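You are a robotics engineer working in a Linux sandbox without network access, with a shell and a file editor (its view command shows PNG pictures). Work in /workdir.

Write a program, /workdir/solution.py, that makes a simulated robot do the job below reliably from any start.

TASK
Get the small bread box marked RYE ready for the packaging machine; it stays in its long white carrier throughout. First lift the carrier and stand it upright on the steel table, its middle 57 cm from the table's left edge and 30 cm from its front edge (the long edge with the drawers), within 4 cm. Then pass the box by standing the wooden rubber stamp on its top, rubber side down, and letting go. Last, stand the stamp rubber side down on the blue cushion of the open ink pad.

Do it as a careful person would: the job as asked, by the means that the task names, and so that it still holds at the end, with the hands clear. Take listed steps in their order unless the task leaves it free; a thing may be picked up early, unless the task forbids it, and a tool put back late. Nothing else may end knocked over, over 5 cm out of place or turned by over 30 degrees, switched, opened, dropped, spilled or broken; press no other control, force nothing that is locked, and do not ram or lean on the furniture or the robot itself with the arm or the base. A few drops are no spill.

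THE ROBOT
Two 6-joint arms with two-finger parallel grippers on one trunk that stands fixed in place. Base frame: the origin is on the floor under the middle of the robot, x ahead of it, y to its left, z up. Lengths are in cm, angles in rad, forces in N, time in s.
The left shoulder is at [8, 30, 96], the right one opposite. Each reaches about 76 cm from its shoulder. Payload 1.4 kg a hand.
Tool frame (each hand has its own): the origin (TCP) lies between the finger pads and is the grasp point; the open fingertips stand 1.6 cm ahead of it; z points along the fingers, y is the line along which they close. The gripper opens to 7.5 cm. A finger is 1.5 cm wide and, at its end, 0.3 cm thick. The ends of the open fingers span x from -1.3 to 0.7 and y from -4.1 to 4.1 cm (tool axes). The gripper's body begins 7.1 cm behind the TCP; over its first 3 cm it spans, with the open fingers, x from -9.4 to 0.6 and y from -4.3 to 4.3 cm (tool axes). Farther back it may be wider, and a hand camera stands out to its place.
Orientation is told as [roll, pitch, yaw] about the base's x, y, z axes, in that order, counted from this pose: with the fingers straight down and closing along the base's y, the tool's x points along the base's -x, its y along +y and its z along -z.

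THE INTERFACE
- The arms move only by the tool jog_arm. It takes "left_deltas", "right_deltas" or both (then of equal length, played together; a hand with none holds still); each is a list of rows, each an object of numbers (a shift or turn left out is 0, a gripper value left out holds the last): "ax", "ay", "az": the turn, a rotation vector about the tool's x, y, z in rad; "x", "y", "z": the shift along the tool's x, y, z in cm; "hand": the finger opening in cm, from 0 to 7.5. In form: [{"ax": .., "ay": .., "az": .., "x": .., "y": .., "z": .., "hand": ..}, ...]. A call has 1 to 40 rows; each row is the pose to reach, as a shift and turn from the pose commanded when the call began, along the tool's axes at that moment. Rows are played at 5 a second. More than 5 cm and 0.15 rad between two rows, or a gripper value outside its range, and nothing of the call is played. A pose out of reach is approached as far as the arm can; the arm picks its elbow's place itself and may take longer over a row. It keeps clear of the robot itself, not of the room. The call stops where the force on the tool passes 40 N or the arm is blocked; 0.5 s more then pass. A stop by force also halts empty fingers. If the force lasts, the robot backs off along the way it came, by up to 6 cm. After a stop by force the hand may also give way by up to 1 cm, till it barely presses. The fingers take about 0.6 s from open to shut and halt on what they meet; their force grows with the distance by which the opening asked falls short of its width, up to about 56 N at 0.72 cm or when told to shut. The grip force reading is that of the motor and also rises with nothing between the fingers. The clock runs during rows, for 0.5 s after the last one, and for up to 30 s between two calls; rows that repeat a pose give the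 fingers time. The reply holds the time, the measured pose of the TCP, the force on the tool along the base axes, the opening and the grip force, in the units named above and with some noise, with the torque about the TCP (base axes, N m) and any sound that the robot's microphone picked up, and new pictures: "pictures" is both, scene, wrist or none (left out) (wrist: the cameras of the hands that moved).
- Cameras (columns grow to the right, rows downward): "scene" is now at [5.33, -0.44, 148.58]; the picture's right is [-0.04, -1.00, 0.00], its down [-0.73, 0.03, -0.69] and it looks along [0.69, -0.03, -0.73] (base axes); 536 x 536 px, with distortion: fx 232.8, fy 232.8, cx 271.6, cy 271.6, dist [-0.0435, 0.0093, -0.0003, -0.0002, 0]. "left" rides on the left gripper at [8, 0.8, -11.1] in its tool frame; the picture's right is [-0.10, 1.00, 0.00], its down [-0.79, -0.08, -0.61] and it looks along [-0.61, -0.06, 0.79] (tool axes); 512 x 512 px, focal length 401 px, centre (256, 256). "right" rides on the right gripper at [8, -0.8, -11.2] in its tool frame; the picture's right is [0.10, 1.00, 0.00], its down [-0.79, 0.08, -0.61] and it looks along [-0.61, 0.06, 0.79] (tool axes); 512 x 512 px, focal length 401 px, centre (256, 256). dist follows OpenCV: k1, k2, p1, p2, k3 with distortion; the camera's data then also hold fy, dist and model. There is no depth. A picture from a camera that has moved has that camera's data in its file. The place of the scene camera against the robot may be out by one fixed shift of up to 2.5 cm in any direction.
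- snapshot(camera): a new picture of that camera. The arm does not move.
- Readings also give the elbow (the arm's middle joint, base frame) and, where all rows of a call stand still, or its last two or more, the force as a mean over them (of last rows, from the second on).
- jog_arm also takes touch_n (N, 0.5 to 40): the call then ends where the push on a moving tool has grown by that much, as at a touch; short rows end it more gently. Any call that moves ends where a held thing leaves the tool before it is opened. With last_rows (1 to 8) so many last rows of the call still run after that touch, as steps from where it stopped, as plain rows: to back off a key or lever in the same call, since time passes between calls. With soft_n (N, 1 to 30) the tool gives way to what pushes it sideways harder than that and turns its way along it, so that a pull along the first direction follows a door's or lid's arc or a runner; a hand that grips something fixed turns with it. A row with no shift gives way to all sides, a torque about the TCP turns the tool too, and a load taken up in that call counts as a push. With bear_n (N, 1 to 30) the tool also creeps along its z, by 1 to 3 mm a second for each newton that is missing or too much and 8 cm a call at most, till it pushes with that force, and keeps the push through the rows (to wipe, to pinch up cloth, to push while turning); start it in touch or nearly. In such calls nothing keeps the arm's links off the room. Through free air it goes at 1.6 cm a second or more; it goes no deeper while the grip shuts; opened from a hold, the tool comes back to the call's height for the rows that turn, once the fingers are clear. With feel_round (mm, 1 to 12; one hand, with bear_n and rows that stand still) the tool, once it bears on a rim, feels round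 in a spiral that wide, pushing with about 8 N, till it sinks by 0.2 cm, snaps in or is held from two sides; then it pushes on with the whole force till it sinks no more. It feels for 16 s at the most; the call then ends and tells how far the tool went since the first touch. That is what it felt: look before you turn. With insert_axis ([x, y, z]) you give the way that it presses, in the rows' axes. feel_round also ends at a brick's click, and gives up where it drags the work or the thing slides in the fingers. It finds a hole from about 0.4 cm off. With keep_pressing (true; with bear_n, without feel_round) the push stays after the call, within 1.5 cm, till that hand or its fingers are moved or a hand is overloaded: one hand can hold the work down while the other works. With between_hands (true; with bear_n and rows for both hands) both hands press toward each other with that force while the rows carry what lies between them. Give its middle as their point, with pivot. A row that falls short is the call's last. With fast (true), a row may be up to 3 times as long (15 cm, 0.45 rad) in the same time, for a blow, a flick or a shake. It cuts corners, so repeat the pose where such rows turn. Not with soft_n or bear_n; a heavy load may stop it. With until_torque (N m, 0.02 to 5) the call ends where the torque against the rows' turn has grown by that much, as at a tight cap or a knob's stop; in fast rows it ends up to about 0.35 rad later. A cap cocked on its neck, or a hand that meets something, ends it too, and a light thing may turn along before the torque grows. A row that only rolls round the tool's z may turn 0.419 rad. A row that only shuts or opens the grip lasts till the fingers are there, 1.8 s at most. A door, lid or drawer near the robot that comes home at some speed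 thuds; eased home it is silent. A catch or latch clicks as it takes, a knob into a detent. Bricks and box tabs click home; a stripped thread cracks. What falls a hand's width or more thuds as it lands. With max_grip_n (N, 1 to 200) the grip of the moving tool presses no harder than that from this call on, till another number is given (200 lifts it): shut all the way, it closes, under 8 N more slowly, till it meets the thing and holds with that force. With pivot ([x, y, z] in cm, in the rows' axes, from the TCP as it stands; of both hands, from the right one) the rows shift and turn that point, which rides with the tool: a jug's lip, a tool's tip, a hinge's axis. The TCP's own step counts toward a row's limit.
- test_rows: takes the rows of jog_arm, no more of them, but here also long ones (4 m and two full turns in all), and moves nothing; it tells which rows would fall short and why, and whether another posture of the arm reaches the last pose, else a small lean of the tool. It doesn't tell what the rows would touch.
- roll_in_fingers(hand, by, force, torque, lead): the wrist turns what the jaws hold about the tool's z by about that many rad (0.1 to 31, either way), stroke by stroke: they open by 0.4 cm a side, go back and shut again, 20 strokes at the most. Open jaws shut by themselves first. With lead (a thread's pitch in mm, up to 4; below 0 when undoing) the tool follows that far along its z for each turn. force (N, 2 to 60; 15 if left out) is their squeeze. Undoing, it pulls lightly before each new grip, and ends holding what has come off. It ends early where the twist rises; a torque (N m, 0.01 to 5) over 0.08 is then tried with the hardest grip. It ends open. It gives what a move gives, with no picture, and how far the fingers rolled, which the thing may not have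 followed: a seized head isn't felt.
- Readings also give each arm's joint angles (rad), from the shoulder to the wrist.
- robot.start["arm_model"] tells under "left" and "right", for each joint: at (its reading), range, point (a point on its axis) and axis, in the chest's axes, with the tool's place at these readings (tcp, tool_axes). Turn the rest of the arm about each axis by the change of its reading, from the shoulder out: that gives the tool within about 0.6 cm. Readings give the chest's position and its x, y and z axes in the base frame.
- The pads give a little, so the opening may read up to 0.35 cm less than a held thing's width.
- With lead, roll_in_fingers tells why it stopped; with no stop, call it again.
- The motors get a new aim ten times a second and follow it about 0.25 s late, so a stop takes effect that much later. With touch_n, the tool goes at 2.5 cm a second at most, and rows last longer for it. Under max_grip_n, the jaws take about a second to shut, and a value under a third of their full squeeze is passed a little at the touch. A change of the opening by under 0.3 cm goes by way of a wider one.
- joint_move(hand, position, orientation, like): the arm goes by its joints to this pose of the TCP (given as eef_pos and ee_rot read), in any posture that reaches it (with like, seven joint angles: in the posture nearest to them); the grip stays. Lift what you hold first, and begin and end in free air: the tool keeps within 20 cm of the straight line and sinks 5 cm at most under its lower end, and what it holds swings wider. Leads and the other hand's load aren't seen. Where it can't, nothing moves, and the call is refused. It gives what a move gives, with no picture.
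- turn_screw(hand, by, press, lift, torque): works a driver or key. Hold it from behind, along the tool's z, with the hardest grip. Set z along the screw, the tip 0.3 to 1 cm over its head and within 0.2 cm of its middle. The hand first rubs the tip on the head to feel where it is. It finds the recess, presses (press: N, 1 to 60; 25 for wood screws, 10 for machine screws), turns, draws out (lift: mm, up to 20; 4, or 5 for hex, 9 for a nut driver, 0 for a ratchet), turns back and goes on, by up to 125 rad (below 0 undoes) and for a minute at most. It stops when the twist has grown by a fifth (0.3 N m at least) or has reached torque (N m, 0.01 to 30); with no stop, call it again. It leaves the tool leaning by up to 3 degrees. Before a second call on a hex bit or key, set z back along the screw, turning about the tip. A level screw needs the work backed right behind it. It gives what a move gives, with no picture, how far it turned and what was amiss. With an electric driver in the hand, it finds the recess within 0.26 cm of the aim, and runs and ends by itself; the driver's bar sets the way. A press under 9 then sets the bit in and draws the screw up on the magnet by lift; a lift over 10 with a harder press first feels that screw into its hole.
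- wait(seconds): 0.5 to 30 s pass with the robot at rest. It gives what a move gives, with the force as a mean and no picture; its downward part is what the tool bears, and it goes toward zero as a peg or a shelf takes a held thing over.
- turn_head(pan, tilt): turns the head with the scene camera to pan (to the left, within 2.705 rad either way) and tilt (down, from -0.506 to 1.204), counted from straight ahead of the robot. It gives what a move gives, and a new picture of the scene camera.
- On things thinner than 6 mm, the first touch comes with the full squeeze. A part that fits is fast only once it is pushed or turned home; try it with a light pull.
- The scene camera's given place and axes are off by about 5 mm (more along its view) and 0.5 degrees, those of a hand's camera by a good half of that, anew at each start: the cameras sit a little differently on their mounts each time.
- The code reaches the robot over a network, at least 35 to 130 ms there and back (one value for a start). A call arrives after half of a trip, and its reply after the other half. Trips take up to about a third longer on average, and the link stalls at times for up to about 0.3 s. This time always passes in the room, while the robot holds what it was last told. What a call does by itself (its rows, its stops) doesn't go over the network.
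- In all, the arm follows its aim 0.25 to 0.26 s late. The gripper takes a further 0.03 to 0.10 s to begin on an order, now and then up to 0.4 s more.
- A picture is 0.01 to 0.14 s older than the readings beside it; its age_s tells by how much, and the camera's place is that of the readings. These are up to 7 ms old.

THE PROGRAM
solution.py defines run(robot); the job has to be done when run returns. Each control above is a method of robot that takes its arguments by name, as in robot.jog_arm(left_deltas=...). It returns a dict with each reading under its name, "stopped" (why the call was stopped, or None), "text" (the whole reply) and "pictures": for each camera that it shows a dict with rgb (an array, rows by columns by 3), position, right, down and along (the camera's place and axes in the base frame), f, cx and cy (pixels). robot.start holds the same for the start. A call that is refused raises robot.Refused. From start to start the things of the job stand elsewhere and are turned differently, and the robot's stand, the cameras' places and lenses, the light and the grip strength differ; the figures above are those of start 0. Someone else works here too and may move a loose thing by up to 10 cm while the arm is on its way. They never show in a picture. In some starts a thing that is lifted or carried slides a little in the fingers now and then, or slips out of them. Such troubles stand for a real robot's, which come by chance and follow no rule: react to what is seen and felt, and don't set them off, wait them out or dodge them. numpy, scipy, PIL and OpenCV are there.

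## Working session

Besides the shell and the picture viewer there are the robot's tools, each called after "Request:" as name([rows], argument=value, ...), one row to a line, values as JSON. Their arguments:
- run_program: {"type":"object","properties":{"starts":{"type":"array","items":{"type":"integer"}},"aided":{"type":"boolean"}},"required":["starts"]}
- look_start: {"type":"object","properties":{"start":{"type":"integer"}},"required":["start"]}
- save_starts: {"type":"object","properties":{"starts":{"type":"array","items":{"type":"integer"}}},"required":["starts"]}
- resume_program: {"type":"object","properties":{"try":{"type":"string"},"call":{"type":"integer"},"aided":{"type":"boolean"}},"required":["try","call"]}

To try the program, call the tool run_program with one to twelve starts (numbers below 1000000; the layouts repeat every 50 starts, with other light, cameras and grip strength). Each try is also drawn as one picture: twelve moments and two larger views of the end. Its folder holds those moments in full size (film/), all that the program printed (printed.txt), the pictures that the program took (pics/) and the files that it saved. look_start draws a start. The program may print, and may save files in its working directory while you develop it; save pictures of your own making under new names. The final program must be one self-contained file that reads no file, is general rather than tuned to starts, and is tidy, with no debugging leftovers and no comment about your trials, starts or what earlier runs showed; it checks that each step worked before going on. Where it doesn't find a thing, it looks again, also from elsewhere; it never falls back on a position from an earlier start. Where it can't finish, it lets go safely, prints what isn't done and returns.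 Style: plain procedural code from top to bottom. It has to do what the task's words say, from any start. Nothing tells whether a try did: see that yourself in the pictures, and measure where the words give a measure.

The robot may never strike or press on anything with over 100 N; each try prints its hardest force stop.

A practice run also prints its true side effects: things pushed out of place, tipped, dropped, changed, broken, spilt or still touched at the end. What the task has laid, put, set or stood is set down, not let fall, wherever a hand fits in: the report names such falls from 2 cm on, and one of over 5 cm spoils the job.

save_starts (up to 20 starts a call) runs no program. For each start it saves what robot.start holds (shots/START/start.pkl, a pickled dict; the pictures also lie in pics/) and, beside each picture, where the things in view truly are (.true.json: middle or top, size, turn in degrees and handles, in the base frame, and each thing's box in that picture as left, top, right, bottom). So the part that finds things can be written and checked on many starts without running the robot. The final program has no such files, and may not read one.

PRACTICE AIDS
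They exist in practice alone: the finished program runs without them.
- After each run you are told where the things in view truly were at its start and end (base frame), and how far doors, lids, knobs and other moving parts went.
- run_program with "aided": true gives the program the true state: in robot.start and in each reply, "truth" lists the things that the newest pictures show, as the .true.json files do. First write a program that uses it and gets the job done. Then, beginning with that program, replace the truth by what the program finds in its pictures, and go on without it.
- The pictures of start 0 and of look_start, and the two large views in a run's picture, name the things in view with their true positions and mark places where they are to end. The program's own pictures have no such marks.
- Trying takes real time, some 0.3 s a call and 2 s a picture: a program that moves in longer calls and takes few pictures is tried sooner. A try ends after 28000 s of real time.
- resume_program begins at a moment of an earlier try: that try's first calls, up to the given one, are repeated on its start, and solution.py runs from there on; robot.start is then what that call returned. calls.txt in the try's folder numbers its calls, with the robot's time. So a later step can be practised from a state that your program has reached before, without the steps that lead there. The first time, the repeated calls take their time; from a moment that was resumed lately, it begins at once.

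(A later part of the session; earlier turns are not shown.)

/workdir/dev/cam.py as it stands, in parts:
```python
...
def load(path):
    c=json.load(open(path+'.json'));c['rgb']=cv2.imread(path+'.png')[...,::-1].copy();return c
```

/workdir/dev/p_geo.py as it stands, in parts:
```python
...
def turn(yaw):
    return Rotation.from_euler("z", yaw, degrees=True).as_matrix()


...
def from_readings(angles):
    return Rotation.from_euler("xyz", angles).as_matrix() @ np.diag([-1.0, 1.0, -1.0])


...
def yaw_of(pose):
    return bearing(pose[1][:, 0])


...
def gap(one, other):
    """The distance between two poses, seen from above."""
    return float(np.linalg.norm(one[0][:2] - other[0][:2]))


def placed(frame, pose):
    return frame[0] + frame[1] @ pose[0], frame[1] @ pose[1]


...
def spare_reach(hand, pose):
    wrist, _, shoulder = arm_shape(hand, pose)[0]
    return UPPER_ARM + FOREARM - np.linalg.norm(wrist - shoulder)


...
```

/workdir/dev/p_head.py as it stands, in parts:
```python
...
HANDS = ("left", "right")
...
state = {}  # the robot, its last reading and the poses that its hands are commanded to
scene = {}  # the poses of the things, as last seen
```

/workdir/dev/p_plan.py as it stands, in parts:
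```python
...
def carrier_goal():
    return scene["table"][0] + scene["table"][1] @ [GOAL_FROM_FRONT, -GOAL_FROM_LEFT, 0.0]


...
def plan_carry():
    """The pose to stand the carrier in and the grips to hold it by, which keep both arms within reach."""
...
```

```bash
cd /workdir/dev; cat t_plan.py | head -40; cat lib.py; ls ../shots | wc -l
```

```text
from lib import *
state.update(missed=[],searched=[])
for k in map(int,sys.argv[1:]):
    t=json.load(open('../shots/%d/pics/000_scene.true.json'%k));t=t if isinstance(t,list) else t['things']
    T={x['name']+('T' if 'top' in x else ''):x for x in t}
    if not all(n in T for n in ('ink padT','rubber stamp')): continue
    P=lambda n,z:(np.r_[(T[n].get('centre') or T[n]['top'])[:2],z],turn(T[n].get('yaw',0)))
    scene.clear();scene.update(table=(np.array(T['buffer tableT']['top'])+[-39,71,0],np.eye(3)),carrier=P('walled loaf carrier',86),cushion=P('ink padT',87.4),stamp=P('rubber stamp',86),boxes=[P(n,86) for n in('small white bread box','bread block') if n in T])
    t0=time.time();end,g=plan_carry();out='%2d goal %s short %.1f yaw %.0f dips %s sp %s |'%(k,carrier_goal()[:2],gap(end,(carrier_goal(),)),yaw_of(end),[round(np.degrees(np.arcsin(-x[1][2,2]))) for x in g.values()],[round(float(spare_reach(h,placed(end,x))),1) for h,x in g.items()])
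    scene['carrier']=end;scene['lid']=(end[0]+LID_IN_CARRIER,end[1]);passed=False
    for n in range(6):
        p=plan_stamp(passed)
        if p is None: out+=' NONE';break
        sp=min(spare_reach(p[0],on_knob(f+UP*8.3,h)) for f,h in((scene["stamp"][0],p[3]),(p[2],p[4])))
        out+=' %s>%s d%d %d/%d (%.1f)'%(p[0][0],p[1][:3],round(dip_of((0,p[3]))),round(heading_of((0,p[3]))),round(heading_of((0,p[4]))),sp)+('off%.1f'%gap((p[2],),scene['lid']) if p[1]=='lid' else '')
        scene['stamp']=(p[2],p[4]@p[3].T@scene["stamp"][1]);passed|=p[1]=='lid'
        if p[1]=='cushion':break
    print(out,'%.0fs'%(time.time()-t0))
import os,glob,json,pickle,time,sys
D=os.path.dirname(os.path.abspath(__file__))
for _f in ('p_head','p_geo','p_see','p_find','p_move','p_plan','p_job'):
    if os.path.exists(D+'/'+_f+'.py'): exec(compile(open(D+'/'+_f+'.py').read(),_f+'.py','exec'))
def shot(path):
    c=json.load(open(path+'.json'));c['rgb']=cv2.imread(path+'.png')[...,::-1].copy();return c
def frames(run):
    """(index, camera, path, reading, truth dict so far)"""
    L=pickle.load(open(run+'/log.pkl','rb'));files=sorted(glob.glob(run+'/pics/*.png'))
    groups={}
    for f in files: groups.setdefault(os.path.basename(f)[:3],[]).append(f[:-4])
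    keys=sorted(groups);k=0;T={};last=None;out=[]
    for i,(name,r,pics,aim) in enumerate(L):
        if 'left_eef_pos' in r: last=r
        now={t['name']+('T' if 'top' in t else ''):t for t in r.get('truth',[])}
        T=dict(T,**now)
        if pics:
            g=groups[keys[k]];k+=1
            for cam in pics:
                p=[f for f in g if f.endswith(cam)]
                if p: out.append((i,cam,p[0],last,T,now))
    return out
def draw(im,px,col=(0,255,0),z=1):
    for u,v in px.reshape(-1,2): cv2.circle(im,(int((u+.5)*z*16-8),int((v+.5)*z*16-8)),16,col,-1,cv2.LINE_AA,4)
def sheet(ims,cols,out=D+'/m.png'):
    ims=list(ims)
    while len(ims)%cols: ims.append(ims[0]*0)
    cv2.imwrite(out,np.vstack([np.hstack(ims[i:i+cols]) for i in range(0,len(ims),cols)]))
def crop(s,px,size=300,label='',flip=True,pad=1.25,more=()):
    c=(px.max(0)+px.min(0))/2;h=max((px.max(0)-px.min(0)).max()*pad/2,12);z=size/(2*h);sg=-1 if flip else 1
    M=np.array([[sg*z,0,size/2-sg*z*c[0]],[0,sg*z,size/2-sg*z*c[1]]])
    im=cv2.warpAffine(s['rgb'][...,::-1].copy(),M,(size,size),flags=cv2.INTER_CUBIC)
    draw(im,px@M[:,:2].T+M[:,2])
    for m in more: draw(im,m@M[:,:2].T+M[:,2],(255,0,255))
    for i,l in enumerate(label.split('\n')): cv2.putText(im,l,(3,13+14*i),0,.42,(0,0,0),3); cv2.putText(im,l,(3,13+14*i),0,.42,(0,255,255),1)
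    return im
DEBUG=int(os.environ.get('DEBUG',0))
def trace(*a): pass
def rundir(n): return sorted(glob.glob('/workdir/runs/%03d_*'%int(n)))[0] if str(n).isdigit() else n
def events(run):
    """trace entries with the latest picture: (call, name, value, frame)"""
    F=frames(run);out=[]
    for i,name,val in pickle.load(open(run+'/trace.pkl','rb')):
        f=[x for x in F if x[0]<=i]
        out.append((i,name,val,f[-1] if f else None))
    return out
def fmt(x): return '<%.2f %.2f %.2f y%.0f t%.0f>' % (*x[0], yaw_of(x), tilt_of(x))
30
```

```bash
cd /workdir/dev; cat > t_goal.py <<'E'
from lib import *
state.update(missed=[],searched=[])
for k in range(30):
    t=json.load(open('../shots/%d/pics/000_scene.true.json'%k));t=t if isinstance(t,list) else t['things']
    T={x['name']+('T' if 'top' in x else ''):x for x in t}
    P=lambda n,z:(np.r_[(T[n].get('centre') or T[n]['top'])[:2],z],turn(T[n].get('yaw',0)))
    scene.clear();scene.update(table=(np.array(T['buffer tableT']['top'])+[-39,71,0],np.eye(3)),carrier=P('walled loaf carrier',86),boxes=[P(n,86) for n in('small white bread box','bread block') if n in T])
    end,g=plan_carry();print('%2d start %s goal %s short %.1f yaw %.0f dips %s sp %s |'%(k,scene['carrier'][0][:2],carrier_goal()[:2],gap(end,(carrier_goal(),)),yaw_of(end),[round(np.degrees(np.arcsin(-x[1][2,2]))) for x in g.values()],[round(float(spare_reach(h,placed(end,x))),1) for h,x in g.items()]))
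E
python3 t_goal.py
```

```text
 0 start [ 54.5 -15.4] goal [ 71. -25.] short 1.2 yaw 0 dips [15, 30] sp [0.9, 5.2] |
 1 start [ 58.2 -15.1] goal [ 81. -15.] short 2.8 yaw 8 dips [15, 10] sp [0.2, 1.7] |
 2 start [ 51.  -15.1] goal [ 71. -15.] short 0.0 yaw 0 dips [20, 30] sp [3.6, 5.9] |
 3 start [ 44.6 -10.1] goal [ 66. -10.] short 0.0 yaw 0 dips [35, 30] sp [4.5, 10.6] |
 4 start [49.5 -4.2] goal [ 66. -10.] short 0.0 yaw 0 dips [35, 30] sp [4.5, 10.6] |
 5 start [ 54.5 -16.2] goal [ 71. -25.] short 1.2 yaw 0 dips [15, 30] sp [0.9, 5.2] |
 6 start [49.5  1.3] goal [66. -5.] short 0.0 yaw 0 dips [35, 30] sp [6.3, 10.2] |
 7 start [ 44.4 -15.1] goal [ 66. -15.] short 0.0 yaw 0 dips [30, 30] sp [4.1, 10.5] |
 8 start [49.5 -5.4] goal [ 66. -15.] short 0.0 yaw 0 dips [30, 30] sp [4.1, 10.5] |
 9 start [44.8 -5.1] goal [66. -5.] short 0.0 yaw 0 dips [35, 30] sp [6.3, 10.2] |
10 start [49.5  1.1] goal [ 66. -10.] short 0.0 yaw 0 dips [35, 30] sp [4.5, 10.6] |
11 start [ 41.9 -10.1] goal [ 66. -10.] short 0.0 yaw 0 dips [35, 30] sp [4.5, 10.6] |
12 start [49.5  0.7] goal [ 66. -10.] short 0.0 yaw 0 dips [35, 30] sp [4.5, 10.6] |
13 start [ 50.4 -25.1] goal [ 71. -25.] short 1.2 yaw 0 dips [15, 30] sp [0.9, 5.2] |
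14 start [ 54.5 -11.8] goal [ 71. -15.] short 0.0 yaw 0 dips [20, 30] sp [3.6, 5.9] |
15 start [49.5 -5.1] goal [ 66. -15.] short 0.0 yaw 0 dips [30, 30] sp [4.1, 10.5] |
16 start [ 46.9 -15.1] goal [ 71. -15.] short 0.0 yaw 0 dips [20, 30] sp [3.6, 5.9] |
17 start [54.5 -8.6] goal [ 71. -15.] short 0.0 yaw 0 dips [20, 30] sp [3.6, 5.9] |
18 start [ 54.5 -13.9] goal [ 71. -10.] short 0.0 yaw 0 dips [25, 30] sp [4.0, 6.0] |
19 start [ 51.9 -20.1] goal [ 76. -20.] short 2.0 yaw 4 dips [15, 20] sp [0.8, 4.1] |
20 start [49.5 -0.8] goal [66. -5.] short 0.0 yaw 0 dips [35, 30] sp [6.3, 10.2] |
21 start [ 41.7 -10.1] goal [ 66. -10.] short 0.0 yaw 0 dips [35, 30] sp [4.5, 10.6] |
22 start [44.5 -2.7] goal [ 61. -10.] short 0.0 yaw 0 dips [35, 30] sp [8.6, 15.1] |
23 start [ 44.5 -10.4] goal [ 61. -15.] short 0.0 yaw 0 dips [35, 30] sp [6.2, 15.0] |
24 start [49.5 -1.1] goal [ 66. -10.] short 0.0 yaw 0 dips [35, 30] sp [4.5, 10.6] |
25 start [ 43.7 -10.1] goal [ 66. -10.] short 0.0 yaw 0 dips [35, 30] sp [4.5, 10.6] |
26 start [ 54.5 -20.2] goal [ 71. -15.] short 0.0 yaw 0 dips [20, 30] sp [3.6, 5.9] |
27 start [54.5 -1.2] goal [71. -5.] short 0.0 yaw 0 dips [30, 30] sp [3.8, 5.6] |
28 start [49.5 -9. ] goal [ 66. -20.] short 0.0 yaw 0 dips [25, 30] sp [3.3, 9.8] |
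29 start [48.5 -5.1] goal [71. -5.] short 0.0 yaw 0 dips [30, 30] sp [3.8, 5.6] |
```

```bash
cd /workdir/dev; for r in 011_start1 014_start18 017_start18 017_start19; do echo == $r; grep -B9 "blocked" ../runs/$r/log.txt | grep -v "snapshot\|= " | cut -c1-150; done
```

```text
== 011_start1
#16 r [74.4, -33.0, 102.5] dip 9 hd 7 q 1.19 Fz -6 w 0.78 t 34
>> carry None
#17 l [71.8, 4.9, 102.4] dip 13 hd 8 q 0.58 Fz -8 w 0.78 t 35
#17 r [79.5, -32.0, 102.4] dip 9 hd 9 q 0.61 Fz -9 w 0.78 t 35
>> carry None
#18 l [72.0, 4.7, 98.8] dip 15 hd 8 q 0.56 Fz -1 w 0.78 t 36
#18 r [80.0, -32.2, 99.1] dip 11 hd 9 q 0.58 Fz -1 w 0.78 t 36
   TEXT stopped in row 2 (right hand): the arm was blocked; the commanded pose is now the measured one
== 014_start18
>> carry ({left: 2.21, right: 0.71}, {left: 0.02, right: 0.00})
#24 l [56.6, 5.9, 101.8] dip 23 hd -1 q 1.58 Fz -7 w 0.77 t 36
#24 r [57.9, -31.2, 103.8] dip 25 hd -1 q 1.78 Fz -5 w 0.80 t 36
>> carry ({left: 2.21, right: 0.71}, {left: 0.00, right: 0.00})
#27 l [59.5, 7.2, 98.5] dip 29 hd -2 q 1.43 Fz -1 w 0.77 t 39
#27 r [60.7, -30.0, 99.9] dip 31 hd -1 q 1.62 Fz -4 w 0.80 t 39
   TEXT stopped in row 5 (right hand): the arm was blocked; the commanded pose is now the measured one
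--
>> carry ({left: 2.21, right: 0.71}, {left: 0.03, right: 0.06})
#33 l [69.8, 9.5, 104.2] dip 17 hd -1 q 0.96 Fz -8 w 0.77 t 43
#33 r [70.8, -27.6, 106.7] dip 19 hd -1 q 1.05 Fz -8 w 0.80 t 43
>> carry ({left: 2.21, right: 0.71}, {left: 0.05, right: 0.05})
#36 l [68.7, 9.8, 98.6] dip 25 hd -1 q 1.02 Fz -2 w 0.80 t 46
#36 r [69.8, -27.5, 100.5] dip 27 hd -1 q 1.12 Fz -5 w 0.80 t 46
   TEXT stopped in row 4 (right hand): the arm was blocked; the commanded pose is now the measured one
== 017_start18
>> carry ({left: 2.29, right: 0.50}, {left: 0.01, right: 0.01})
#35 l [68.8, 9.5, 101.1] dip 22 hd -1 q 1.01 Fz -9 w 0.77 t 43
#35 r [71.0, -27.6, 103.2] dip 26 hd -0 q 0.95 Fz -8 w 0.80 t 43
>> carry ({left: 2.29, right: 0.50}, {left: 0.01, right: 0.01})
#38 l [68.1, 9.8, 97.7] dip 26 hd -0 q 1.06 Fz -1 w 0.80 t 45
#38 r [70.4, -27.4, 99.6] dip 30 hd -0 q 1.01 Fz -2 w 0.77 t 45
   TEXT stopped in row 4 (right hand): the arm was blocked; the commanded pose is now the measured one
== 017_start19
#61 l [69.7, 0.2, 97.0] dip 15 hd 0 q 0.75 Fz -7 w 0.78 t 94
#61 r [73.3, -37.2, 98.6] dip 18 hd 4 q 1.14 Fz -9 w 0.80 t 94
>> carry ({left: 2.75, right: 3.40}, {left: 0.02, right: 0.00})
#64 l [69.1, 0.4, 96.9] dip 19 hd -0 q 0.66 Fz -1 w 0.78 t 96
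#64 r [72.7, -37.3, 98.1] dip 22 hd 4 q 1.08 Fz -2 w 0.78 t 96
   TEXT stopped in row 6 (right hand): the arm was blocked; the commanded pose is now the measured one
```

```bash
cd /workdir/dev; cat > t_block.py <<'E'
from lib import *
rows=[]
for d in sorted(glob.glob('../runs/01[478]_*')):
    L=pickle.load(open(d+'/log.pkl','rb'));prev=None
    for i in range(1,len(L)-1):
        name,r,pics,aim0=L[i]
        if name!='jog_arm': continue
        loaded=all(0.5<r[h+'_gripper_width']<1.2 for h in HANDS)
        M={h:(np.array(r[h+'_eef_pos']),from_readings(r[h+'_ee_rot'])) for h in HANDS}
        if loaded and prev and aim0:
            err=lambda a,m:(np.linalg.norm(a[0]-m[0]),np.degrees(Rotation.from_matrix(a[1]@m[1].T).magnitude()))
            e0={h:err(aim0[h],prev[0][h]) for h in HANDS};aim1=L[i+1][3]
            e1={h:err(aim1[h],M[h]) for h in HANDS}
            if e0['right'][0]>4 or e1['right'][0]>4 or r['stopped']:
                rows.append((os.path.basename(d),i,e0,e1,aim1['right'][0]-aim0['right'][0],r['clock']-prev[1],r['stopped']))
        prev=M,r['clock']
for d,i,e0,e1,mv,dt,st in rows:
    if st or e0['right'][0]>6.8 and np.linalg.norm(mv[:2])<2 or e1['right'][0]>8:
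        print(d,i,'r %.1f/%.0f -> %.1f/%.0f'%(*e0['right'],*e1['right']),'l %.1f/%.0f -> %.1f/%.0f'%(*e0['left'],*e1['left']),mv.round(1),'dt %.1f'%dt,(st or '')[:30])
print(len(rows),np.percentile([x[3]['right'][0] for x in rows],[10,50,90,99]),np.percentile([x[3]['left'][0] for x in rows],[10,50,90,99]))
E
python3 t_block.py
```

```text
014_start1 17 r 7.4/12 -> 7.5/12 l 6.6/11 -> 6.6/11 [-0.1  0.   2. ] dt 1.6 
014_start1 35 r 7.3/11 -> 7.3/12 l 6.4/11 -> 6.5/12 [ 0.6 -0.3 -2. ] dt 1.6 
014_start1 38 r 7.3/12 -> 1.4/2 l 6.5/12 -> 0.6/1 [ -0.5  -0.1 -10. ] dt 3.8 
014_start18 27 r 5.5/10 -> 0.0/0 l 5.4/10 -> 0.0/0 [ 1.   1.2 -9.1] dt 2.4 stopped in row 5 (right hand):
014_start18 36 r 2.0/5 -> 0.0/0 l 2.6/5 -> 0.0/0 [-1.9 -0.1 -8. ] dt 2.1 stopped in row 4 (right hand):
017_start18 38 r 5.8/10 -> 0.0/0 l 6.2/10 -> 0.0/0 [-2.1  0.  -9.3] dt 2.0 stopped in row 4 (right hand):
017_start19 40 r 6.8/11 -> 6.8/12 l 6.0/9 -> 6.1/10 [ 0.6 -0.4 -1.8] dt 1.7 
017_start19 61 r 1.5/2 -> 8.7/13 l 2.3/3 -> 8.4/13 [ 1.4 -0.3 11.1] dt 2.5 
017_start19 64 r 8.7/13 -> 0.0/0 l 8.4/13 -> 0.0/0 [-1.7 -0.  -9.1] dt 2.5 stopped in row 6 (right hand):
017_start19 85 r 1.0/1 -> 8.1/12 l 2.4/3 -> 8.2/12 [ 1.3 -0.3 10.5] dt 2.8 
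017_start19 88 r 8.1/12 -> 8.5/12 l 8.2/12 -> 8.7/12 [-0.1  0.   1.8] dt 3.0 
017_start19 91 r 8.5/12 -> 7.3/11 l 8.7/12 -> 8.2/11 [0.7 0.7 0.4] dt 2.1 
017_start19 94 r 7.3/11 -> 6.2/11 l 8.2/11 -> 6.8/12 [ 0.6 -0.4 -2.1] dt 1.6 
018_start19 60 r 7.3/11 -> 0.0/0 l 6.6/11 -> 0.0/0 [ -1.8   0.4 -10.6] dt 2.8 stopped in row 8 (right hand):
018_start19 81 r 1.4/2 -> 0.0/0 l 1.8/2 -> 0.0/0 [-0.1 -0.2  1.7] dt 3.1 stopped in row 9 (right hand):
018_start19 100 r 0.9/1 -> 8.2/12 l 1.8/2 -> 8.3/12 [ 1.3 -0.2 10.4] dt 3.0 
018_start19 103 r 8.2/12 -> 0.0/0 l 8.3/12 -> 0.0/0 [-1.8  0.6 -9.1] dt 3.5 stopped in row 11 (right hand)
018_start19 123 r 1.0/1 -> 0.0/0 l 2.3/3 -> 0.0/0 [-0.2 -0.4  1.2] dt 3.1 stopped in row 9 (right hand):
018_start19 142 r 0.9/1 -> 8.5/12 l 2.4/3 -> 8.5/13 [ 1.4 -0.3 10.3] dt 2.7 
018_start19 145 r 8.5/12 -> 0.0/0 l 8.5/13 -> 0.0/0 [-1.8 -0.2 -8.9] dt 2.4 stopped in row 5 (right hand):
018_start19 166 r 0.8/1 -> 8.4/12 l 1.5/2 -> 8.2/13 [ 1.3 -0.2 10.2] dt 3.0 
018_start19 169 r 8.4/12 -> 8.8/12 l 8.2/13 -> 8.9/13 [-0.3  0.1  2. ] dt 3.0 
018_start19 175 r 6.9/11 -> 0.0/0 l 7.3/11 -> 0.0/0 [ -1.6   0.7 -11.3] dt 2.2 stopped in row 4 (right hand):
018_start51 19 r 7.4/12 -> 4.3/6 l 6.6/11 -> 0.9/1 [-1.  -0.2 -3.7] dt 3.5 
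018_start51 37 r 7.3/12 -> 7.5/12 l 6.5/11 -> 6.6/11 [-0.1  0.   2. ] dt 1.6 
018_start51 55 r 7.4/11 -> 0.0/0 l 6.3/10 -> 0.0/0 [ -0.4  -0.5 -10.9] dt 2.1 stopped in row 4 (right hand):
018_start51 77 r 1.9/3 -> 9.0/13 l 1.4/2 -> 7.7/12 [ 0.5 -0.7 12.4] dt 3.2 
018_start51 80 r 9.0/13 -> 0.0/0 l 7.7/12 -> 0.0/0 [ -0.7   0.  -10. ] dt 2.9 stopped in row 8 (right hand):
018_start51 101 r 1.2/2 -> 0.0/0 l 1.3/2 -> 0.0/0 [-0.1 -0.6  1.4] dt 3.3 stopped in row 10 (right hand)
018_start51 120 r 1.3/2 -> 0.0/0 l 1.3/2 -> 0.0/0 [ 0.  -0.7  1.5] dt 3.2 stopped in row 9 (right hand):
018_start51 139 r 1.4/2 -> 0.0/0 l 1.5/2 -> 0.0/0 [ 0.  -0.6  1.6] dt 3.3 stopped in row 9 (right hand):
018_start51 158 r 1.3/2 -> 0.0/0 l 1.4/2 -> 0.0/0 [-0.1 -0.7  1.5] dt 3.2 stopped in row 9 (right hand):
018_start51 178 r 1.7/3 -> 0.0/0 l 1.8/2 -> 0.0/0 [ 0.2 -0.8  2. ] dt 3.4 stopped in row 9 (right hand):
018_start51 197 r 1.3/2 -> 0.0/0 l 1.1/1 -> 0.0/0 [-0.  -0.8  1.5] dt 3.2 stopped in row 9 (right hand):
018_start51 216 r 1.4/2 -> 0.0/0 l 1.2/1 -> 0.0/0 [ 0.  -0.7  1.5] dt 3.2 stopped in row 9 (right hand):
219 [0.53659856 5.64361803 6.99650385 8.62011894] [0.58145115 5.29772709 6.42852924 8.51560448]
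```

```bash
cd /workdir/dev; cat t_err.py; cat p_find.py
```

```text
from lib import *
rows=[]
for d in sorted(glob.glob('../runs/0*_start*')):
    if not os.path.exists(d+'/log.pkl'): continue
    L=pickle.load(open(d+'/log.pkl','rb'))
    for i,x in enumerate(L[:-1]):
        r=x[1]
        if x[0]!='jog_arm': continue
        T=[t for t in r.get('truth',[]) if t['name']=='rubber stamp']
        for h in HANDS:
            if T and 2.3<r[h+'_gripper_width']<3.5 and r[h+'_joint angles'][3]<0.66:
                aim=L[i+1][3][h] if len(L[i+1])>3 else None
                print(d[8:],i,h[0],'q',np.round(r[h+'_joint angles'],2)[[1,3,4]],'read-true',(np.array(r[h+'_eef_pos'])-T[0]['centre']-[0,0,2.2]).round(1),'read-aim',aim and (np.array(r[h+'_eef_pos'])-aim[0]).round(1))


# ---------------------------------------------------------------- the table, the boxes and the ink pad

def rectangle_outline(half):
    corners = np.array([[-1, -1, 0], [1, -1, 0], [1, 1, 0], [-1, 1, 0]]) * np.r_[half, 0]
    return lambda eye: np.vstack([edge_points(start, end, np.zeros(3), eye, 0.4)
                                  for start, end in zip(corners, np.roll(corners, 1, axis=0))])


def search_level(view, colour, outline_of, places, yaws, count, apart=4.0):
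    """The best fits of a level outline at any of these places and yaws, in the head's picture."""
    if not len(places):
        return []
    eye = view["eye"] - places.mean(axis=0)
    scores = np.array([outline_scores(view, colour, outline_of(turn(-yaw) @ eye), places, turn(yaw), 2)
                       for yaw in yaws])
    return [fit_outline(view, outline_of, colour, (places[index], turn(yaws[scores[:, index].argmax()])),
                        [3, 3, 0.01, 0.01, 0.01, 10], (3, 2, 2))
            for index in best_apart(places, scores.max(axis=0), count, apart)]


def table_corner(view):
    """The pose of the table's front left corner, or None."""
    steel = ramp(view["lightness"] + 2 * view["warmth"] - np.median(view["lightness"]), -1.0, 0.5)

    def edges(eye):
        return np.vstack([edge_points(np.zeros(3), np.array(end), np.array([9.0, -9.0, 0.0]), eye, 1.0)
                          for end in ([45.0, 0.0, 0.0], [0.0, -75.0, 0.0])])

    places = grid(np.array([42.0, 45.0, TABLE_Z]), 0, (24, 0.8), (28, 0.8), (0, 1))
    pose, quality = search_level(view, steel, edges, places, np.arange(-9, 9.1, 1.5), 1)[0]
    return pose if quality > 0.5 else None


def table_places(table, height, step):
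    """Points at a height over the part of the table that the arms can work on."""
    return grid(table[0] + table[1] @ [27, -44, height], yaw_of(table), (28, step), (47, step), (0, 1))


def box_silhouette(middle, half, eye, rounding=0.0, spacing=0.3):
    half, parts = half - rounding, []
    for axis, signs in itertools.product(range(3), itertools.product((-1, 1), repeat=2)):
        corner, along = np.insert(signs, axis, 0) * half, np.eye(3)[axis] * half
        facing = np.delete((eye - middle - corner) * corner, axis) > 0
        if facing[0] != facing[1]:
            parts.append(edge_points(middle + corner - along, middle + corner + along, middle, eye, spacing))
    outline = np.vstack(parts)
    outline[:, :3] += rounding * outline[:, 3:]
    return outline


def loose_boxes(view, table):
    """The poses of the other bread box and the loaf, which the hands must keep off."""
    kraft, half = wood_map(view), np.array([BOX_HALF, BOX_HALF, BOX_TOP / 2 - 0.25])
    places = table_places(table, 0.0, 0.7)
    places = places[sample(cv2.blur(kraft, (21, 27)), project(view, places + UP * half[2])) > 0.6]
    fits = search_level(view, kraft, lambda eye: box_silhouette(UP * half[2], half, eye, spacing=0.8),
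                        places, np.arange(-45, 45, 7.5), 5, apart=11.0)
    if DEBUG: print('   boxes', [(f[0][0][:2].round().tolist(), round(f[1], 2)) for f in fits])
    return [pose for pose, quality in fits if quality > 0.5]


def cushion_from_afar(view, table):
    """The pose of the blue cushion's top in the head's picture, or None."""
    blue = ramp(-view["warmth"], 0.2, 0.55)
    places = table_places(table, CUSHION_TOP, 0.5)
    places = places[sample(cv2.blur(blue, (7, 7)), project(view, places)) > 0.7]
    fits = []
    for pose, quality in search_level(view, blue, rectangle_outline(CUSHION_HALF), places, np.arange(0, 180, 7.5), 5):
        inside = grid(pose[0], yaw_of(pose), (4, 1), (2, 1), (0, 1))
        fits.append((pose, quality * sample(blue, project(view, inside)).mean()))
    if DEBUG: print('   cushion', [round(f[1], 2) for f in fits])
    pose, quality = max(fits, key=lambda fit: fit[1], default=(None, 0))
    return pose if quality > 0.4 else None


def cushion_close(view, guess, reach, stamp=None):
    """The pose of the cushion's top in a hand's picture, or None. The stamp may hide a part of it."""
    blue, rim = ramp(-view["warmth"], 0.12, 0.32), rectangle_outline(CUSHION_HALF)

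    def outline_of(eye):
        outline = rim(eye)
        if stamp is None:
            return outline
        points, eye = ((guess[0] + part @ guess[1].T - stamp[0]) @ stamp[1] for part in (outline[:, :3], eye))
        return outline[~(behind_block(points, eye, 0.4) | behind_handle(points, eye, 0.4))]

    places = grid(guess[0], bearing(guess[0] - view["eye"]), (reach, reach / 5), (reach, 0.3), (0.65 * reach, 0.22))
    fits = []
    for yaw, roll in itertools.product((-6, 0, 6), (-4, 0, 4)):
        axes = spin(np.radians(roll) * view["axes"][2]) @ guess[1] @ turn(yaw)
        outline = outline_of(axes.T @ (view["eye"] - guess[0]))
        if len(outline) < 15:
            return None
        scores = outline_scores(view, blue, outline, places, axes, 4)
        pose, quality = fit_outline(view, outline_of, blue, (places[scores.argmax()], axes), [3, 3, 2, 3, 3, 4])
        pixels, normals = outline_pixels(view, pose, outline)
        pixels, normals = (values[in_picture(view, pixels)] for values in (pixels, normals))
        if quality > 0:
            framed = sample(blue, pixels - 4 * normals) * (sample(view["warmth"], pixels + 5 * normals) < 0.4)
            fits.append((pose, quality * framed.mean()))
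    if DEBUG: print('   cushion close', np.round([f[1] for f in fits], 2))
    pose, quality = max(fits, key=lambda fit: fit[1], default=(None, 0))
    return pose if quality > 0.4 else None


# ---------------------------------------------------------------- the carrier

def dark_spots(view, radius):
    """A map of how much darker than a plain ring round it each spot of about this radius is."""
    soft = cv2.GaussianBlur(view["lightness"], (0, 0), radius / 2.5)
    around = np.array([np.roll(soft, np.rint(1.8 * radius * turn(yaw)[:2, 0]).astype(int), axis=(0, 1))
                       for yaw in range(0, 360, 30)])
    return around.min(axis=0) - soft - 0.3 * np.ptp(around, axis=0)


def bolt_pixels(view, pose):
    return project(view, pose[0][..., None, :] + BOLTS @ pose[1].T)


def carrier_from_afar(view, table, height_spread=0.01):
    """The poses of the carrier and of the lid of the box in it, from the head's picture, or None."""
    kraft = wood_map(view)
    places = table_places(table, BOX_TOP, 0.6)
    places = places[sample(cv2.blur(kraft, (17, 13)), project(view, places)) > 0.6]
    lids = search_level(view, kraft, rectangle_outline([BOX_HALF] * 2), places, np.arange(-45, 45, 5), 4, apart=9.0)
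    dots = np.clip(cv2.blur(view["lightness"], (7, 1)) - view["lightness"], -0.05, 0.15)
    dots = np.minimum(dots, cv2.medianBlur(view["lightness"], 5) - view["lightness"])
    best, found = 0.045, None
    for lid, quality in lids:
        lid = lid[0], turn(wrap(yaw_of(lid), 90))
        ring = lid[0] + RING_RADIUS * np.array([turn(yaw)[:, 0] for yaw in range(0, 360, 15)])
        tint = sample(view["tones"], project(view, np.array([ring, lid[0] + 1.5 * (ring - lid[0])]))).mean(axis=1)
        if DEBUG: print('   lid', lid[0].round(1), round(quality, 2), (tint[0] - tint[1]).round(2))
        if quality < 0.4 or (tint[0] - tint[1])[1:].min() < 0.0:
            continue
        depths = np.arange(-1.5, 1.6, 0.5)[:, None, None] * height_spread
        sight = (lid[0] - view["eye"]) / (lid[0] - view["eye"])[2]
        places = grid(lid[0] - lid[1] @ LID_IN_CARRIER, yaw_of(lid), (1.6, 0.2), (4.0, 0.2), (0, 1))
        places = (places + np.unique(depths.round(1), axis=0) * sight).reshape(-1, 3)
        for axes in (lid[1] @ turn(yaw) for yaw in np.arange(-4, 4.1, 0.8)):
            scores = sample(dots, bolt_pixels(view, (places, axes))).mean(axis=1)
            if scores.max() > best:
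                best, found = scores.max(), ((places[scores.argmax()], axes), lid)
    if DEBUG: print('   bolts', best)
    if found is None:
        return None
    pose, lid = found
    window = bolt_pixels(view, pose)[:, None] + grid(np.zeros(3), 0, (1.5, 0.25), (1.5, 0.25), (0, 1))[:, :2]
    weights = np.maximum(sample(dots, window), 0) ** 2
    seen = weights.max(axis=1) > 0.02 ** 2
    centres = (window * weights[..., None]).sum(axis=1)[seen] / weights.sum(axis=1)[seen, None]
    pose = settle_pose(pose, lambda trial: 4 * (bolt_pixels(view, trial)[seen] - centres).ravel(),
                       (np.r_[pose[0][:2], TABLE_Z], pose[1]), [3, 3, height_spread, 0.01, 0.01, 10])
    return pose, lid


def bolt_heads(view):
    """The centres of all that looks like a bolt's head in a hand's picture."""
    centres = []
    for radius in (5, 7.5, 11):
        spots = dark_spots(view, radius)
        peaks = (spots > 0.15) & (spots >= cv2.dilate(spots, np.ones((15, 15))))
        half = int(1.8 * radius)
        for pixel in np.argwhere(peaks)[:, ::-1]:
            if not in_picture(view, pixel, half) or any(np.linalg.norm(pixel - other) < half for other in centres):
                continue
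            patch = view["lightness"][pixel[1] - half:pixel[1] + half + 1, pixel[0] - half:pixel[0] + half + 1]
            dark = patch < 0.6 * np.percentile(patch, 70) + 0.4 * patch.min()
            contours = cv2.findContours(dark.astype(np.uint8), cv2.RETR_EXTERNAL, cv2.CHAIN_APPROX_NONE)[0]
            hull = cv2.moments(cv2.convexHull(max(contours, key=len)))
            if hull["m00"] > 15:
                centres.append(pixel - half + np.array([hull["m10"], hull["m01"]]) / hull["m00"])
    return np.array(centres).reshape(-1, 2)


def carrier_close(view, guess):
    """The carrier's pose from the bolts on its front, in a hand's picture. None unless three are seen."""
    heads = bolt_heads(view)
    if len(heads) < 3:
        return None
    sights = sight_lines(view, heads)
    sights /= np.hypot(sights[:, :1], sights[:, 1:2])
    best, found = 2.0, None
    for upper, lower in itertools.permutations(range(len(heads)), 2):
        drop = sights[upper] - sights[lower]
        if drop[2] < max(3 * np.hypot(*drop[:2]), 0.05):
            continue
        bolt = view["eye"] + sights[upper] * (BOLTS[0, 2] - BOLTS[1, 2]) / drop[2]
        places = bolt - BOLTS[::2] @ guess[1].T
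        column = np.linalg.norm(places - guess[0], axis=1).argmin()
        if np.linalg.norm(places[column] - guess[0]) > 7:
            continue
        pose, matches = (places[column], guess[1]), {2 * column: upper, 2 * column + 1: lower}
        for weight, gate in ((0.3, 50), (0.15, 20), (0.5, 8), (2.0, 3)):
            pose = settle_pose(pose, lambda trial: weight * (bolt_pixels(view, trial)[list(matches)]
                                                             - heads[list(matches.values())]).ravel(),
                               guess, [4, 4, 3, 4, 4, 4])
            gaps = np.linalg.norm(bolt_pixels(view, pose)[:, None] - heads, axis=-1)
            matches = {bolt: gaps[bolt].argmin() for bolt in np.flatnonzero(gaps.min(axis=1) < gate)}
        merit = np.exp(-0.5 * (gaps.min(axis=1) / 1.5) ** 2).sum() - 0.05 * np.linalg.norm(pose[0] - guess[0])
        if len(matches) >= 3 and merit > best:
            best, found = merit, pose
    if DEBUG: print('   close', len(heads), best)
    return found


def bolt_level(view, expected):
    """How high over the camera a bolt is that lies about at the expected point or lower. None if it isn't seen."""
    sight = expected - view["eye"]
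    points = grid(expected - 1.6 * UP, bearing(sight), (0, 1), (1.2, 0.05), (2.9, 0.05))
    pixels = project(view, points)
    merits = sample(dark_spots(view, 0.42 * view["focal"][0] / (sight @ view["axes"][2])), pixels)
    merits *= in_picture(view, pixels)
    if DEBUG: print('   bolt', merits.max())
    if merits.max() < 0.25:
        return None
    tops = points[merits > 0.6 * merits.max(), 2]
    return tops[tops > tops.max() - 1.0].mean() - view["eye"][2]


# ---------------------------------------------------------------- the stamp

def knob_of(stamp):
    return stamp[0] + stamp[1] @ (KNOB_Z * UP)


def lying(stamp):
    return tilt_of(stamp) > 45


def handle_outline(eye):
    heights = np.r_[np.arange(1.95, 7.1, 0.25), np.arange(7.15, 7.75, 0.07)]
    radii = np.interp(heights, *HANDLE.T)
    slopes = (np.interp(heights + 0.08, *HANDLE.T) - np.interp(heights - 0.08, *HANDLE.T)) / 0.16
    cosines = (radii + slopes * (eye[2] - heights)) / np.hypot(*eye[:2])
    parts = []
    for side in (-1, 1):
        angles = np.arctan2(eye[1], eye[0]) + side * np.arccos(np.clip(cosines, -1, 1))
        outward = np.c_[np.cos(angles), np.sin(angles)]
        parts.append(np.c_[outward * radii[:, None], heights, unit(np.c_[outward, -slopes])][np.abs(cosines) < 1])
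    return np.vstack(parts)


def block_outline(eye):
    """The silhouette of the wooden block with its rounded edges, and the rim of the rubber under it."""
    half = np.r_[BLOCK_HALF, (BLOCK_TOP - RUBBER_TOP) / 2]
    wood = box_silhouette(UP * (RUBBER_TOP + half[2]), half, eye, rounding=0.18)
    parts = [wood[(wood[:, 2] > RUBBER_TOP + 0.15) | (eye[2] < 0)]]
    for axis, sign in itertools.product(range(2), (-1, 1)):
        corner, along = np.eye(3)[axis] * sign * RUBBER_HALF[axis], np.eye(3)[1 - axis] * RUBBER_HALF[1 - axis]
        if (eye - corner) @ corner > 0 and eye[2] > 0:
            parts.append(edge_points(corner - along, corner + along, corner + UP, eye))
    return np.vstack(parts)


def behind_block(points, eye, margin):
    """Which of these points, given in the stamp's frame, its block hides from the eye."""
    sight = points[:, None] + unit(eye - points)[:, None] * np.arange(0.2, 14.0, 0.2)[:, None]
    return (np.abs(sight - UP * BLOCK_TOP / 2) < np.r_[BLOCK_HALF, BLOCK_TOP / 2] + margin).all(axis=2).any(axis=1)


def behind_handle(points, eye, margin):
    sight = points[:, None] + unit(eye - points)[:, None] * np.arange(0.2, 14.0, 0.2)[:, None]
    radii = np.interp(sight[..., 2], *HANDLE.T, left=-9.0, right=-9.0)
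    return (np.hypot(sight[..., 0], sight[..., 1]) < radii + margin).any(axis=1)


def stamp_outline(eye):
    handle, block = handle_outline(eye), block_outline(eye)
    return np.vstack([handle[~behind_block(handle[:, :3], eye, 0.0)], block[~behind_handle(block[:, :3], eye, 0.05)]])


def standing_stamp_close(view, guess, reach):
    """The pose of the upright stamp in a hand's picture, within reach of the guess, and the quality of the fit."""
    wood, heading = wood_map(view), bearing(guess - view["eye"])
    places = grid(guess, heading, (reach, 1.0), (reach, 0.2), (3.0, 0.25))
    places = places[(places - view["eye"]) @ view["axes"][2] > 9]
    scores = outline_scores(view, wood, handle_outline(view["eye"] - guess), places, np.eye(3), 3.5)
    fits = []
    for index in best_apart(places, scores, 3, 2.2):
        pose = fit_outline(view, handle_outline, wood, (places[index], np.eye(3)), [2, 2, 2, 2, 2, 1], (8, 4))[0]
        nearby = grid(pose[0], heading, (0.6, 0.6), (0.1, 0.1), (0.3, 0.15))
        turns = [pose[1] @ turn(yaw) for yaw in range(0, 180, 6)]
        merits = [outline_scores(view, wood, block_outline(axes.T @ (view["eye"] - pose[0])), nearby, axes, 4).max()
                  for axes in turns]
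        for choice in best_apart(np.array(turns)[:, :, 0], np.array(merits), 2, 0.3):
            fits.append(fit_outline(view, stamp_outline, wood, (pose[0], turns[choice]), [2, 2, 2, 2, 2, 20]))
    return max(fits, key=lambda fit: fit[1])


def stamp_about(view, guess, reach, twists, spread):
    """The stamp's pose in a hand's picture, and the quality of the fit.

    It is sought within reach of the guess, turned about its knob by each of these rotation vectors.
    """
    wood, knob, starts = wood_map(view), knob_of(guess), []
    step = 0.1 + reach / 22
    nearby = knob + grid(np.zeros(3), 0, (reach, step), (reach, step), (min(reach, 3.0), 4 * step)) @ view["axes"]
    for twist in twists:
        axes = spin(twist) @ guess[1]
        feet = nearby - axes @ (KNOB_Z * UP)
        outline = stamp_outline(axes.T @ (view["eye"] - knob) + KNOB_Z * UP)[::2]
        scores = outline_scores(view, wood, outline, feet, axes, 4)
        starts.append((scores.max(), (feet[scores.argmax()], axes), np.linalg.norm(twist)))
    starts.sort(key=lambda start: -start[0])
    fits = [(fit_outline(view, stamp_outline, wood, pose, spread), twist) for _, pose, twist in starts[:4]]
    return max(fits, key=lambda fit: fit[0][1] - 0.15 * min(fit[1], 0.4))[0]


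def stamp_again(view, last):
    """The stamp's pose when it is about where it last was but may lean more, and the quality of the fit."""
    leans = np.radians([0, -10, 10, -22, 22])[:, None] * view["axes"][0]
    return stamp_about(view, last, 1.7, leans, [1, 1, 1, 3, 3, 4])


def stamp_close(view, guess, reach):
    """The pose of the stamp, resting about as guessed and within reach of there, and the quality of the fit."""
    if lying(guess):
        return stamp_about(view, guess, reach, np.radians(np.arange(-18, 19, 9))[:, None] * UP, [2, 2, 2, 6, 6, 8])
    fits = [stamp_again(view, guess), standing_stamp_close(view, guess[0], reach)]
    return max(fits, key=lambda fit: fit[1] - 0.01 * max(tilt_of(fit[0]) - 8, 0))


def stamp_anyhow(view, ground):
    """The pose of the stamp, however it rests near this point, and the quality of the fit."""
    fits = [standing_stamp_close(view, ground, 6.0)]
    if fits[0][1] < 0.75:
        for rest, yaw in itertools.product((ON_ITS_SIDE, ON_ITS_END), range(0, 360, 45)):
            pose, quality = stamp_close(view, placed((ground, turn(yaw)), rest), 5.0)
            fits += [(pose, quality)] * (quality > 0.64)
    return max(fits, key=lambda fit: fit[1])


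def resting_outline(rest):
    """The outline of the stamp as it rests in this way, in a level frame on the table."""
    def outline_of(eye):
        outline = stamp_outline(rest[1].T @ (eye - rest[0]))
        return np.hstack([rest[0] + outline[:, :3] @ rest[1].T, outline[:, 3:] @ rest[1].T])
    return outline_of


def stamp_from_afar(view, table, boxes):
    """The likeliest places of the stamp in the head's picture, as standing poses: only a hand can tell if it lies."""
    wood = wood_map(view)
    slim = cv2.morphologyEx(wood, cv2.MORPH_TOPHAT, np.ones((17, 17)))
    places = table_places(table, 0.0, 1.0)
    for box in boxes:
        places = places[np.abs((places - box[0]) @ box[1]).max(axis=1) > BOX_HALF + 1]
    scores = sample(cv2.GaussianBlur(slim * ramp(view["warmth"], 0.3, 0.7), (0, 0), 3), project(view, places + 2 * UP))
    fits = []
    for seed in best_apart(places, scores, 3, 8.0):
        if scores[seed] < 0.2:
            break
        nearby, poses, merits = grid(places[seed], 0, (4.5, 0.45), (4.5, 0.45), (0, 1)), [], []
        for rest, span in RESTS:
            pose, quality = search_level(view, wood, resting_outline(rest), nearby, np.arange(0, span, 12), 1)[0]
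            outline = resting_outline(rest)(pose[1].T @ (view["eye"] - pose[0]))
            pixels, normals = outline_pixels(view, pose, outline)
            poses.append(pose)
            merits.append(quality * (sample(wood, pixels - 1.5 * normals) - sample(wood, pixels + 2.5 * normals)).mean())
        fits.append((poses[0 if merits[0] > 0.7 * max(merits) else np.argmax(merits)], max(merits)))
        if DEBUG: print('   stamp', fits[-1][0][0].round(), np.round(merits, 2))
    return [pose for pose, merit in sorted(fits, key=lambda fit: -fit[1]) if merit > 0.27]
```

```bash
cd /workdir/dev; cat p_see.py; cat ed.py build.sh exp.sh brief.sh
```

```text
# ---------------------------------------------------------------- pictures

def prepared(shot):
    """A picture with its camera, its colours in a white-balanced log scale, and a map of its edges."""
    colour = np.log(cv2.GaussianBlur(shot["rgb"].astype(np.float32), (0, 0), 0.8) + 12.0)
    lightness = colour.mean(axis=2)
    chroma = colour - lightness[..., None]
    plain = (lightness > np.median(lightness)) & (colour.max(axis=2) < np.log(255.0))
    chroma -= np.median(chroma[plain], axis=0)
    warmth = chroma[..., 0] - chroma[..., 2]
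    redness = chroma[..., 0] + chroma[..., 2] - 2 * chroma[..., 1]
    tones = np.dstack([lightness, 1.5 * warmth, redness])
    dx, dy = (cv2.Sobel(tones, cv2.CV_32F, *order, scale=1 / 8) for order in ((1, 0), (0, 1)))
    energy = (dx ** 2 + dy ** 2).sum(axis=2, keepdims=True)
    edges = np.dstack([(dx ** 2 - dy ** 2).sum(axis=2), 2 * (dx * dy).sum(axis=2)]) / (energy + 0.02 ** 2)
    return {"eye": np.array(shot["position"], float), "axes": np.array([shot["right"], shot["down"], shot["along"]]),
            "focal": np.array([shot["f"], shot.get("fy", shot["f"])]), "centre": np.array([shot["cx"], shot["cy"]]),
            "lens": np.array(shot.get("dist", np.zeros(5)), float), "tones": tones, "edges": edges,
            "lightness": lightness, "warmth": warmth, "redness": redness}


def project(view, points):
    local = (points - view["eye"]) @ view["axes"].T
    x, y = np.moveaxis(local[..., :2] / np.maximum(local[..., 2:], 1.0), -1, 0)
    k1, k2, p1, p2, k3 = view["lens"]
    r2 = np.minimum(x * x + y * y, 4.0)
    gain = 1 + r2 * (k1 + r2 * (k2 + r2 * k3))
    bent = np.stack([x * gain + 2 * p1 * x * y + p2 * (r2 + 2 * x * x),
                     y * gain + 2 * p2 * x * y + p1 * (r2 + 2 * y * y)], axis=-1)
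    return bent * view["focal"] + view["centre"]


def sight_lines(view, pixels):
    flat = ((pixels - view["centre"]) / view["focal"]).reshape(-1, 1, 2)
    flat = cv2.undistortPoints(flat, np.eye(3), view["lens"]).reshape(-1, 2)
    return np.c_[flat, np.ones(len(flat))] @ view["axes"]


def in_picture(view, pixels, border=2):
    return np.all((pixels > border) & (pixels < np.array(view["lightness"].shape[::-1]) - 1 - border), axis=-1)


def sample(image, pixels):
    """The values of an image at these pixels, interpolated."""
    flat = pixels.reshape(-1, 2).astype(np.float32)
    padded = np.resize(flat, (len(flat) // 1024 + 1, 1024, 2))
    values = cv2.remap(image.astype(np.float32), padded, None, cv2.INTER_LINEAR, borderMode=cv2.BORDER_REPLICATE)
    return values.reshape(-1, *image.shape[2:])[:len(flat)].reshape(pixels.shape[:-1] + image.shape[2:])


def ramp(values, low, high):
    return np.clip((values - low) / (high - low), 0.0, 1.0)


def wood_map(view):
    return ramp(view["warmth"], 0.12, 0.4) * ramp(-view["redness"], -0.55, -0.35)


# ---------------------------------------------------------------- fitting models to pictures

def nudged(pose, change):
    return pose[0] + change[:3], spin(change[3:]) @ pose[1]


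def settle_pose(pose, misfit, prior, spread):
    """The pose with the least misfit in pixels that strays from the prior by about the given spread."""
    def errors(change):
        trial = nudged(pose, change)
        strayed = np.r_[trial[0] - prior[0], Rotation.from_matrix(trial[1] @ prior[1].T).as_rotvec(degrees=True)]
        pixels = misfit(trial)
        return np.r_[np.sign(pixels) * np.sqrt(np.log1p(pixels ** 2)), strayed / spread]
    return nudged(pose, least_squares(errors, np.zeros(6), x_scale=[1, 1, 1, 0.1, 0.1, 0.1], max_nfev=12).x)


def edge_points(start, end, inside, eye, spacing=0.3):
    """Points along a straight edge, each with the direction that leads off it, away from the inside."""
    count = max(int(np.linalg.norm(end - start) / spacing), 2)
    points = start + (end - start) * ((np.arange(count) + 0.5) / count)[:, None]
    across = unit(np.cross(end - start, points - eye))
    return np.hstack([points, across * np.sign(across[0] @ (start - inside))])


def outline_pixels(view, pose, outline):
    """Where the points of an outline lie in the picture, and their outward directions there."""
    points = pose[0][..., None, :] + outline[:, :3] @ pose[1].T
    pixels = project(view, points)
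    return pixels, unit(project(view, points + 0.01 * outline[:, 3:] @ pose[1].T) - pixels + 1e-9)


def edge_support(edges, pixels, normals):
    """From -1 to 1: how well the picture's edges at these pixels lie across the normals."""
    along = sample(edges, pixels)
    return along[..., 0] * (normals[..., 0] ** 2 - normals[..., 1] ** 2) + 2 * along[..., 1] * normals.prod(axis=-1)


def fit_outline(view, outline_of, colour, pose, spread, ranges=(12, 8, 5, 3, 2)):
    """Pull a model's outline onto the picture's edges. Gives the pose and the share of it that is seen."""
    prior = pose
    for search in ranges:
        outline = outline_of(pose[1].T @ (view["eye"] - pose[0]))
        pixels, normals = outline_pixels(view, pose, outline)
        shown = in_picture(view, pixels)
        if shown.sum() < 0.4 * len(outline):
            return pose, 0.0
        outline, pixels, normals = outline[shown], pixels[shown], normals[shown]
        steps = np.arange(-search, search + 0.1, 0.5)
        across = pixels[:, None] + steps[:, None] * normals[:, None]
        inner, outer = across - normals[:, None], across + normals[:, None]
        contrast = np.linalg.norm(sample(view["tones"], inner) - sample(view["tones"], outer), axis=-1)
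        leaving = sample(colour, inner - normals[:, None]) - sample(colour, outer + normals[:, None])
        support = edge_support(view["edges"], across, normals[:, None])
        merit = np.sqrt(contrast) * np.maximum(support, 0) * (1.5 + leaving) * np.exp(-0.5 * (steps / search) ** 2)
        best = np.arange(len(across)), merit.argmax(axis=1)
        found = support[best] > 0.3
        targets = across[best]

        def misfit(trial):
            return ((project(view, trial[0] + outline[:, :3] @ trial[1].T) - targets) * normals).sum(axis=1)[found]

        pose = settle_pose(pose, lambda trial: misfit(trial) / max(search / 4, 1.0), prior, spread)
    return pose, float((np.exp(-0.5 * (misfit(pose) / 1.2) ** 2) * support[best][found]).sum() / len(outline))


def outline_scores(view, colour, outline, positions, axes, margin):
    """How well an outline suits the picture at each of these positions, by its edges and its colour."""
    pixels, normals = outline_pixels(view, (positions, axes), outline)
    edges = cv2.GaussianBlur(view["edges"], (0, 0), margin / 2)
    inside, outside = sample(colour, pixels - margin * normals), sample(colour, pixels + margin * normals)
    merit = edge_support(edges, pixels, normals) + 0.6 * inside - 0.3 * outside
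    return (merit * in_picture(view, pixels)).mean(axis=-1)


def best_apart(positions, scores, count, distance):
    """Indices of the best scores, no two of them at nearby positions."""
    scores, chosen = scores.copy(), []
    while len(chosen) < count and np.isfinite(scores.max()):
        chosen.append(int(scores.argmax()))
        scores[np.linalg.norm(positions - positions[chosen[-1]], axis=-1) < distance] = -np.inf
    return chosen


def grid(centre, heading, *spans):
    """Points round a centre, ahead, sideways and up; each span is a half width and a step."""
    offsets = np.stack(np.meshgrid(*(np.arange(-half, half + 1e-6, step) for half, step in spans)), axis=-1)
    return centre + offsets.reshape(-1, 3) @ turn(heading).T
def sub(f,a,b,n=1):
    s=open('/workdir/dev/'+f).read()
    assert s.count(a)>=1,(f,a)
    assert n==0 or s.count(a)==n,(f,a,s.count(a))
    open('/workdir/dev/'+f,'w').write(s.replace(a,b))
def func(f,name,new):
    import re
    s=open('/workdir/dev/'+f).read()
    m=re.search(r'^def %s\(.*?(?=\n\n\n|\n*\Z)'%name,s,re.S|re.M)
    assert m,(f,name)
    new=new.strip('\n')
    open('/workdir/dev/'+f,'w').write(s[:m.start()]+new+s[m.end():] if new else s[:m.start()-3]+s[m.end():])
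cd /workdir/dev; cat p_head.py p_geo.py p_see.py p_find.py p_move.py p_plan.py p_job.py p_dbg.py > ../solution.py
cd /workdir/dev; cat p_head.py p_geo.py p_see.py p_find.py p_move.py p_plan.py p_job.py p_dbg.py $1 > ../solution.py
for d in "$@"; do echo "== $d"; grep -E "TEXT|stamp plan|on cushion|None|LIES|Error|= ink|= small white|= bread" $d/log.txt | grep -vE "carry None|lowered None|= bread block .* yNone|tNone" | cut -c1-150; done
```

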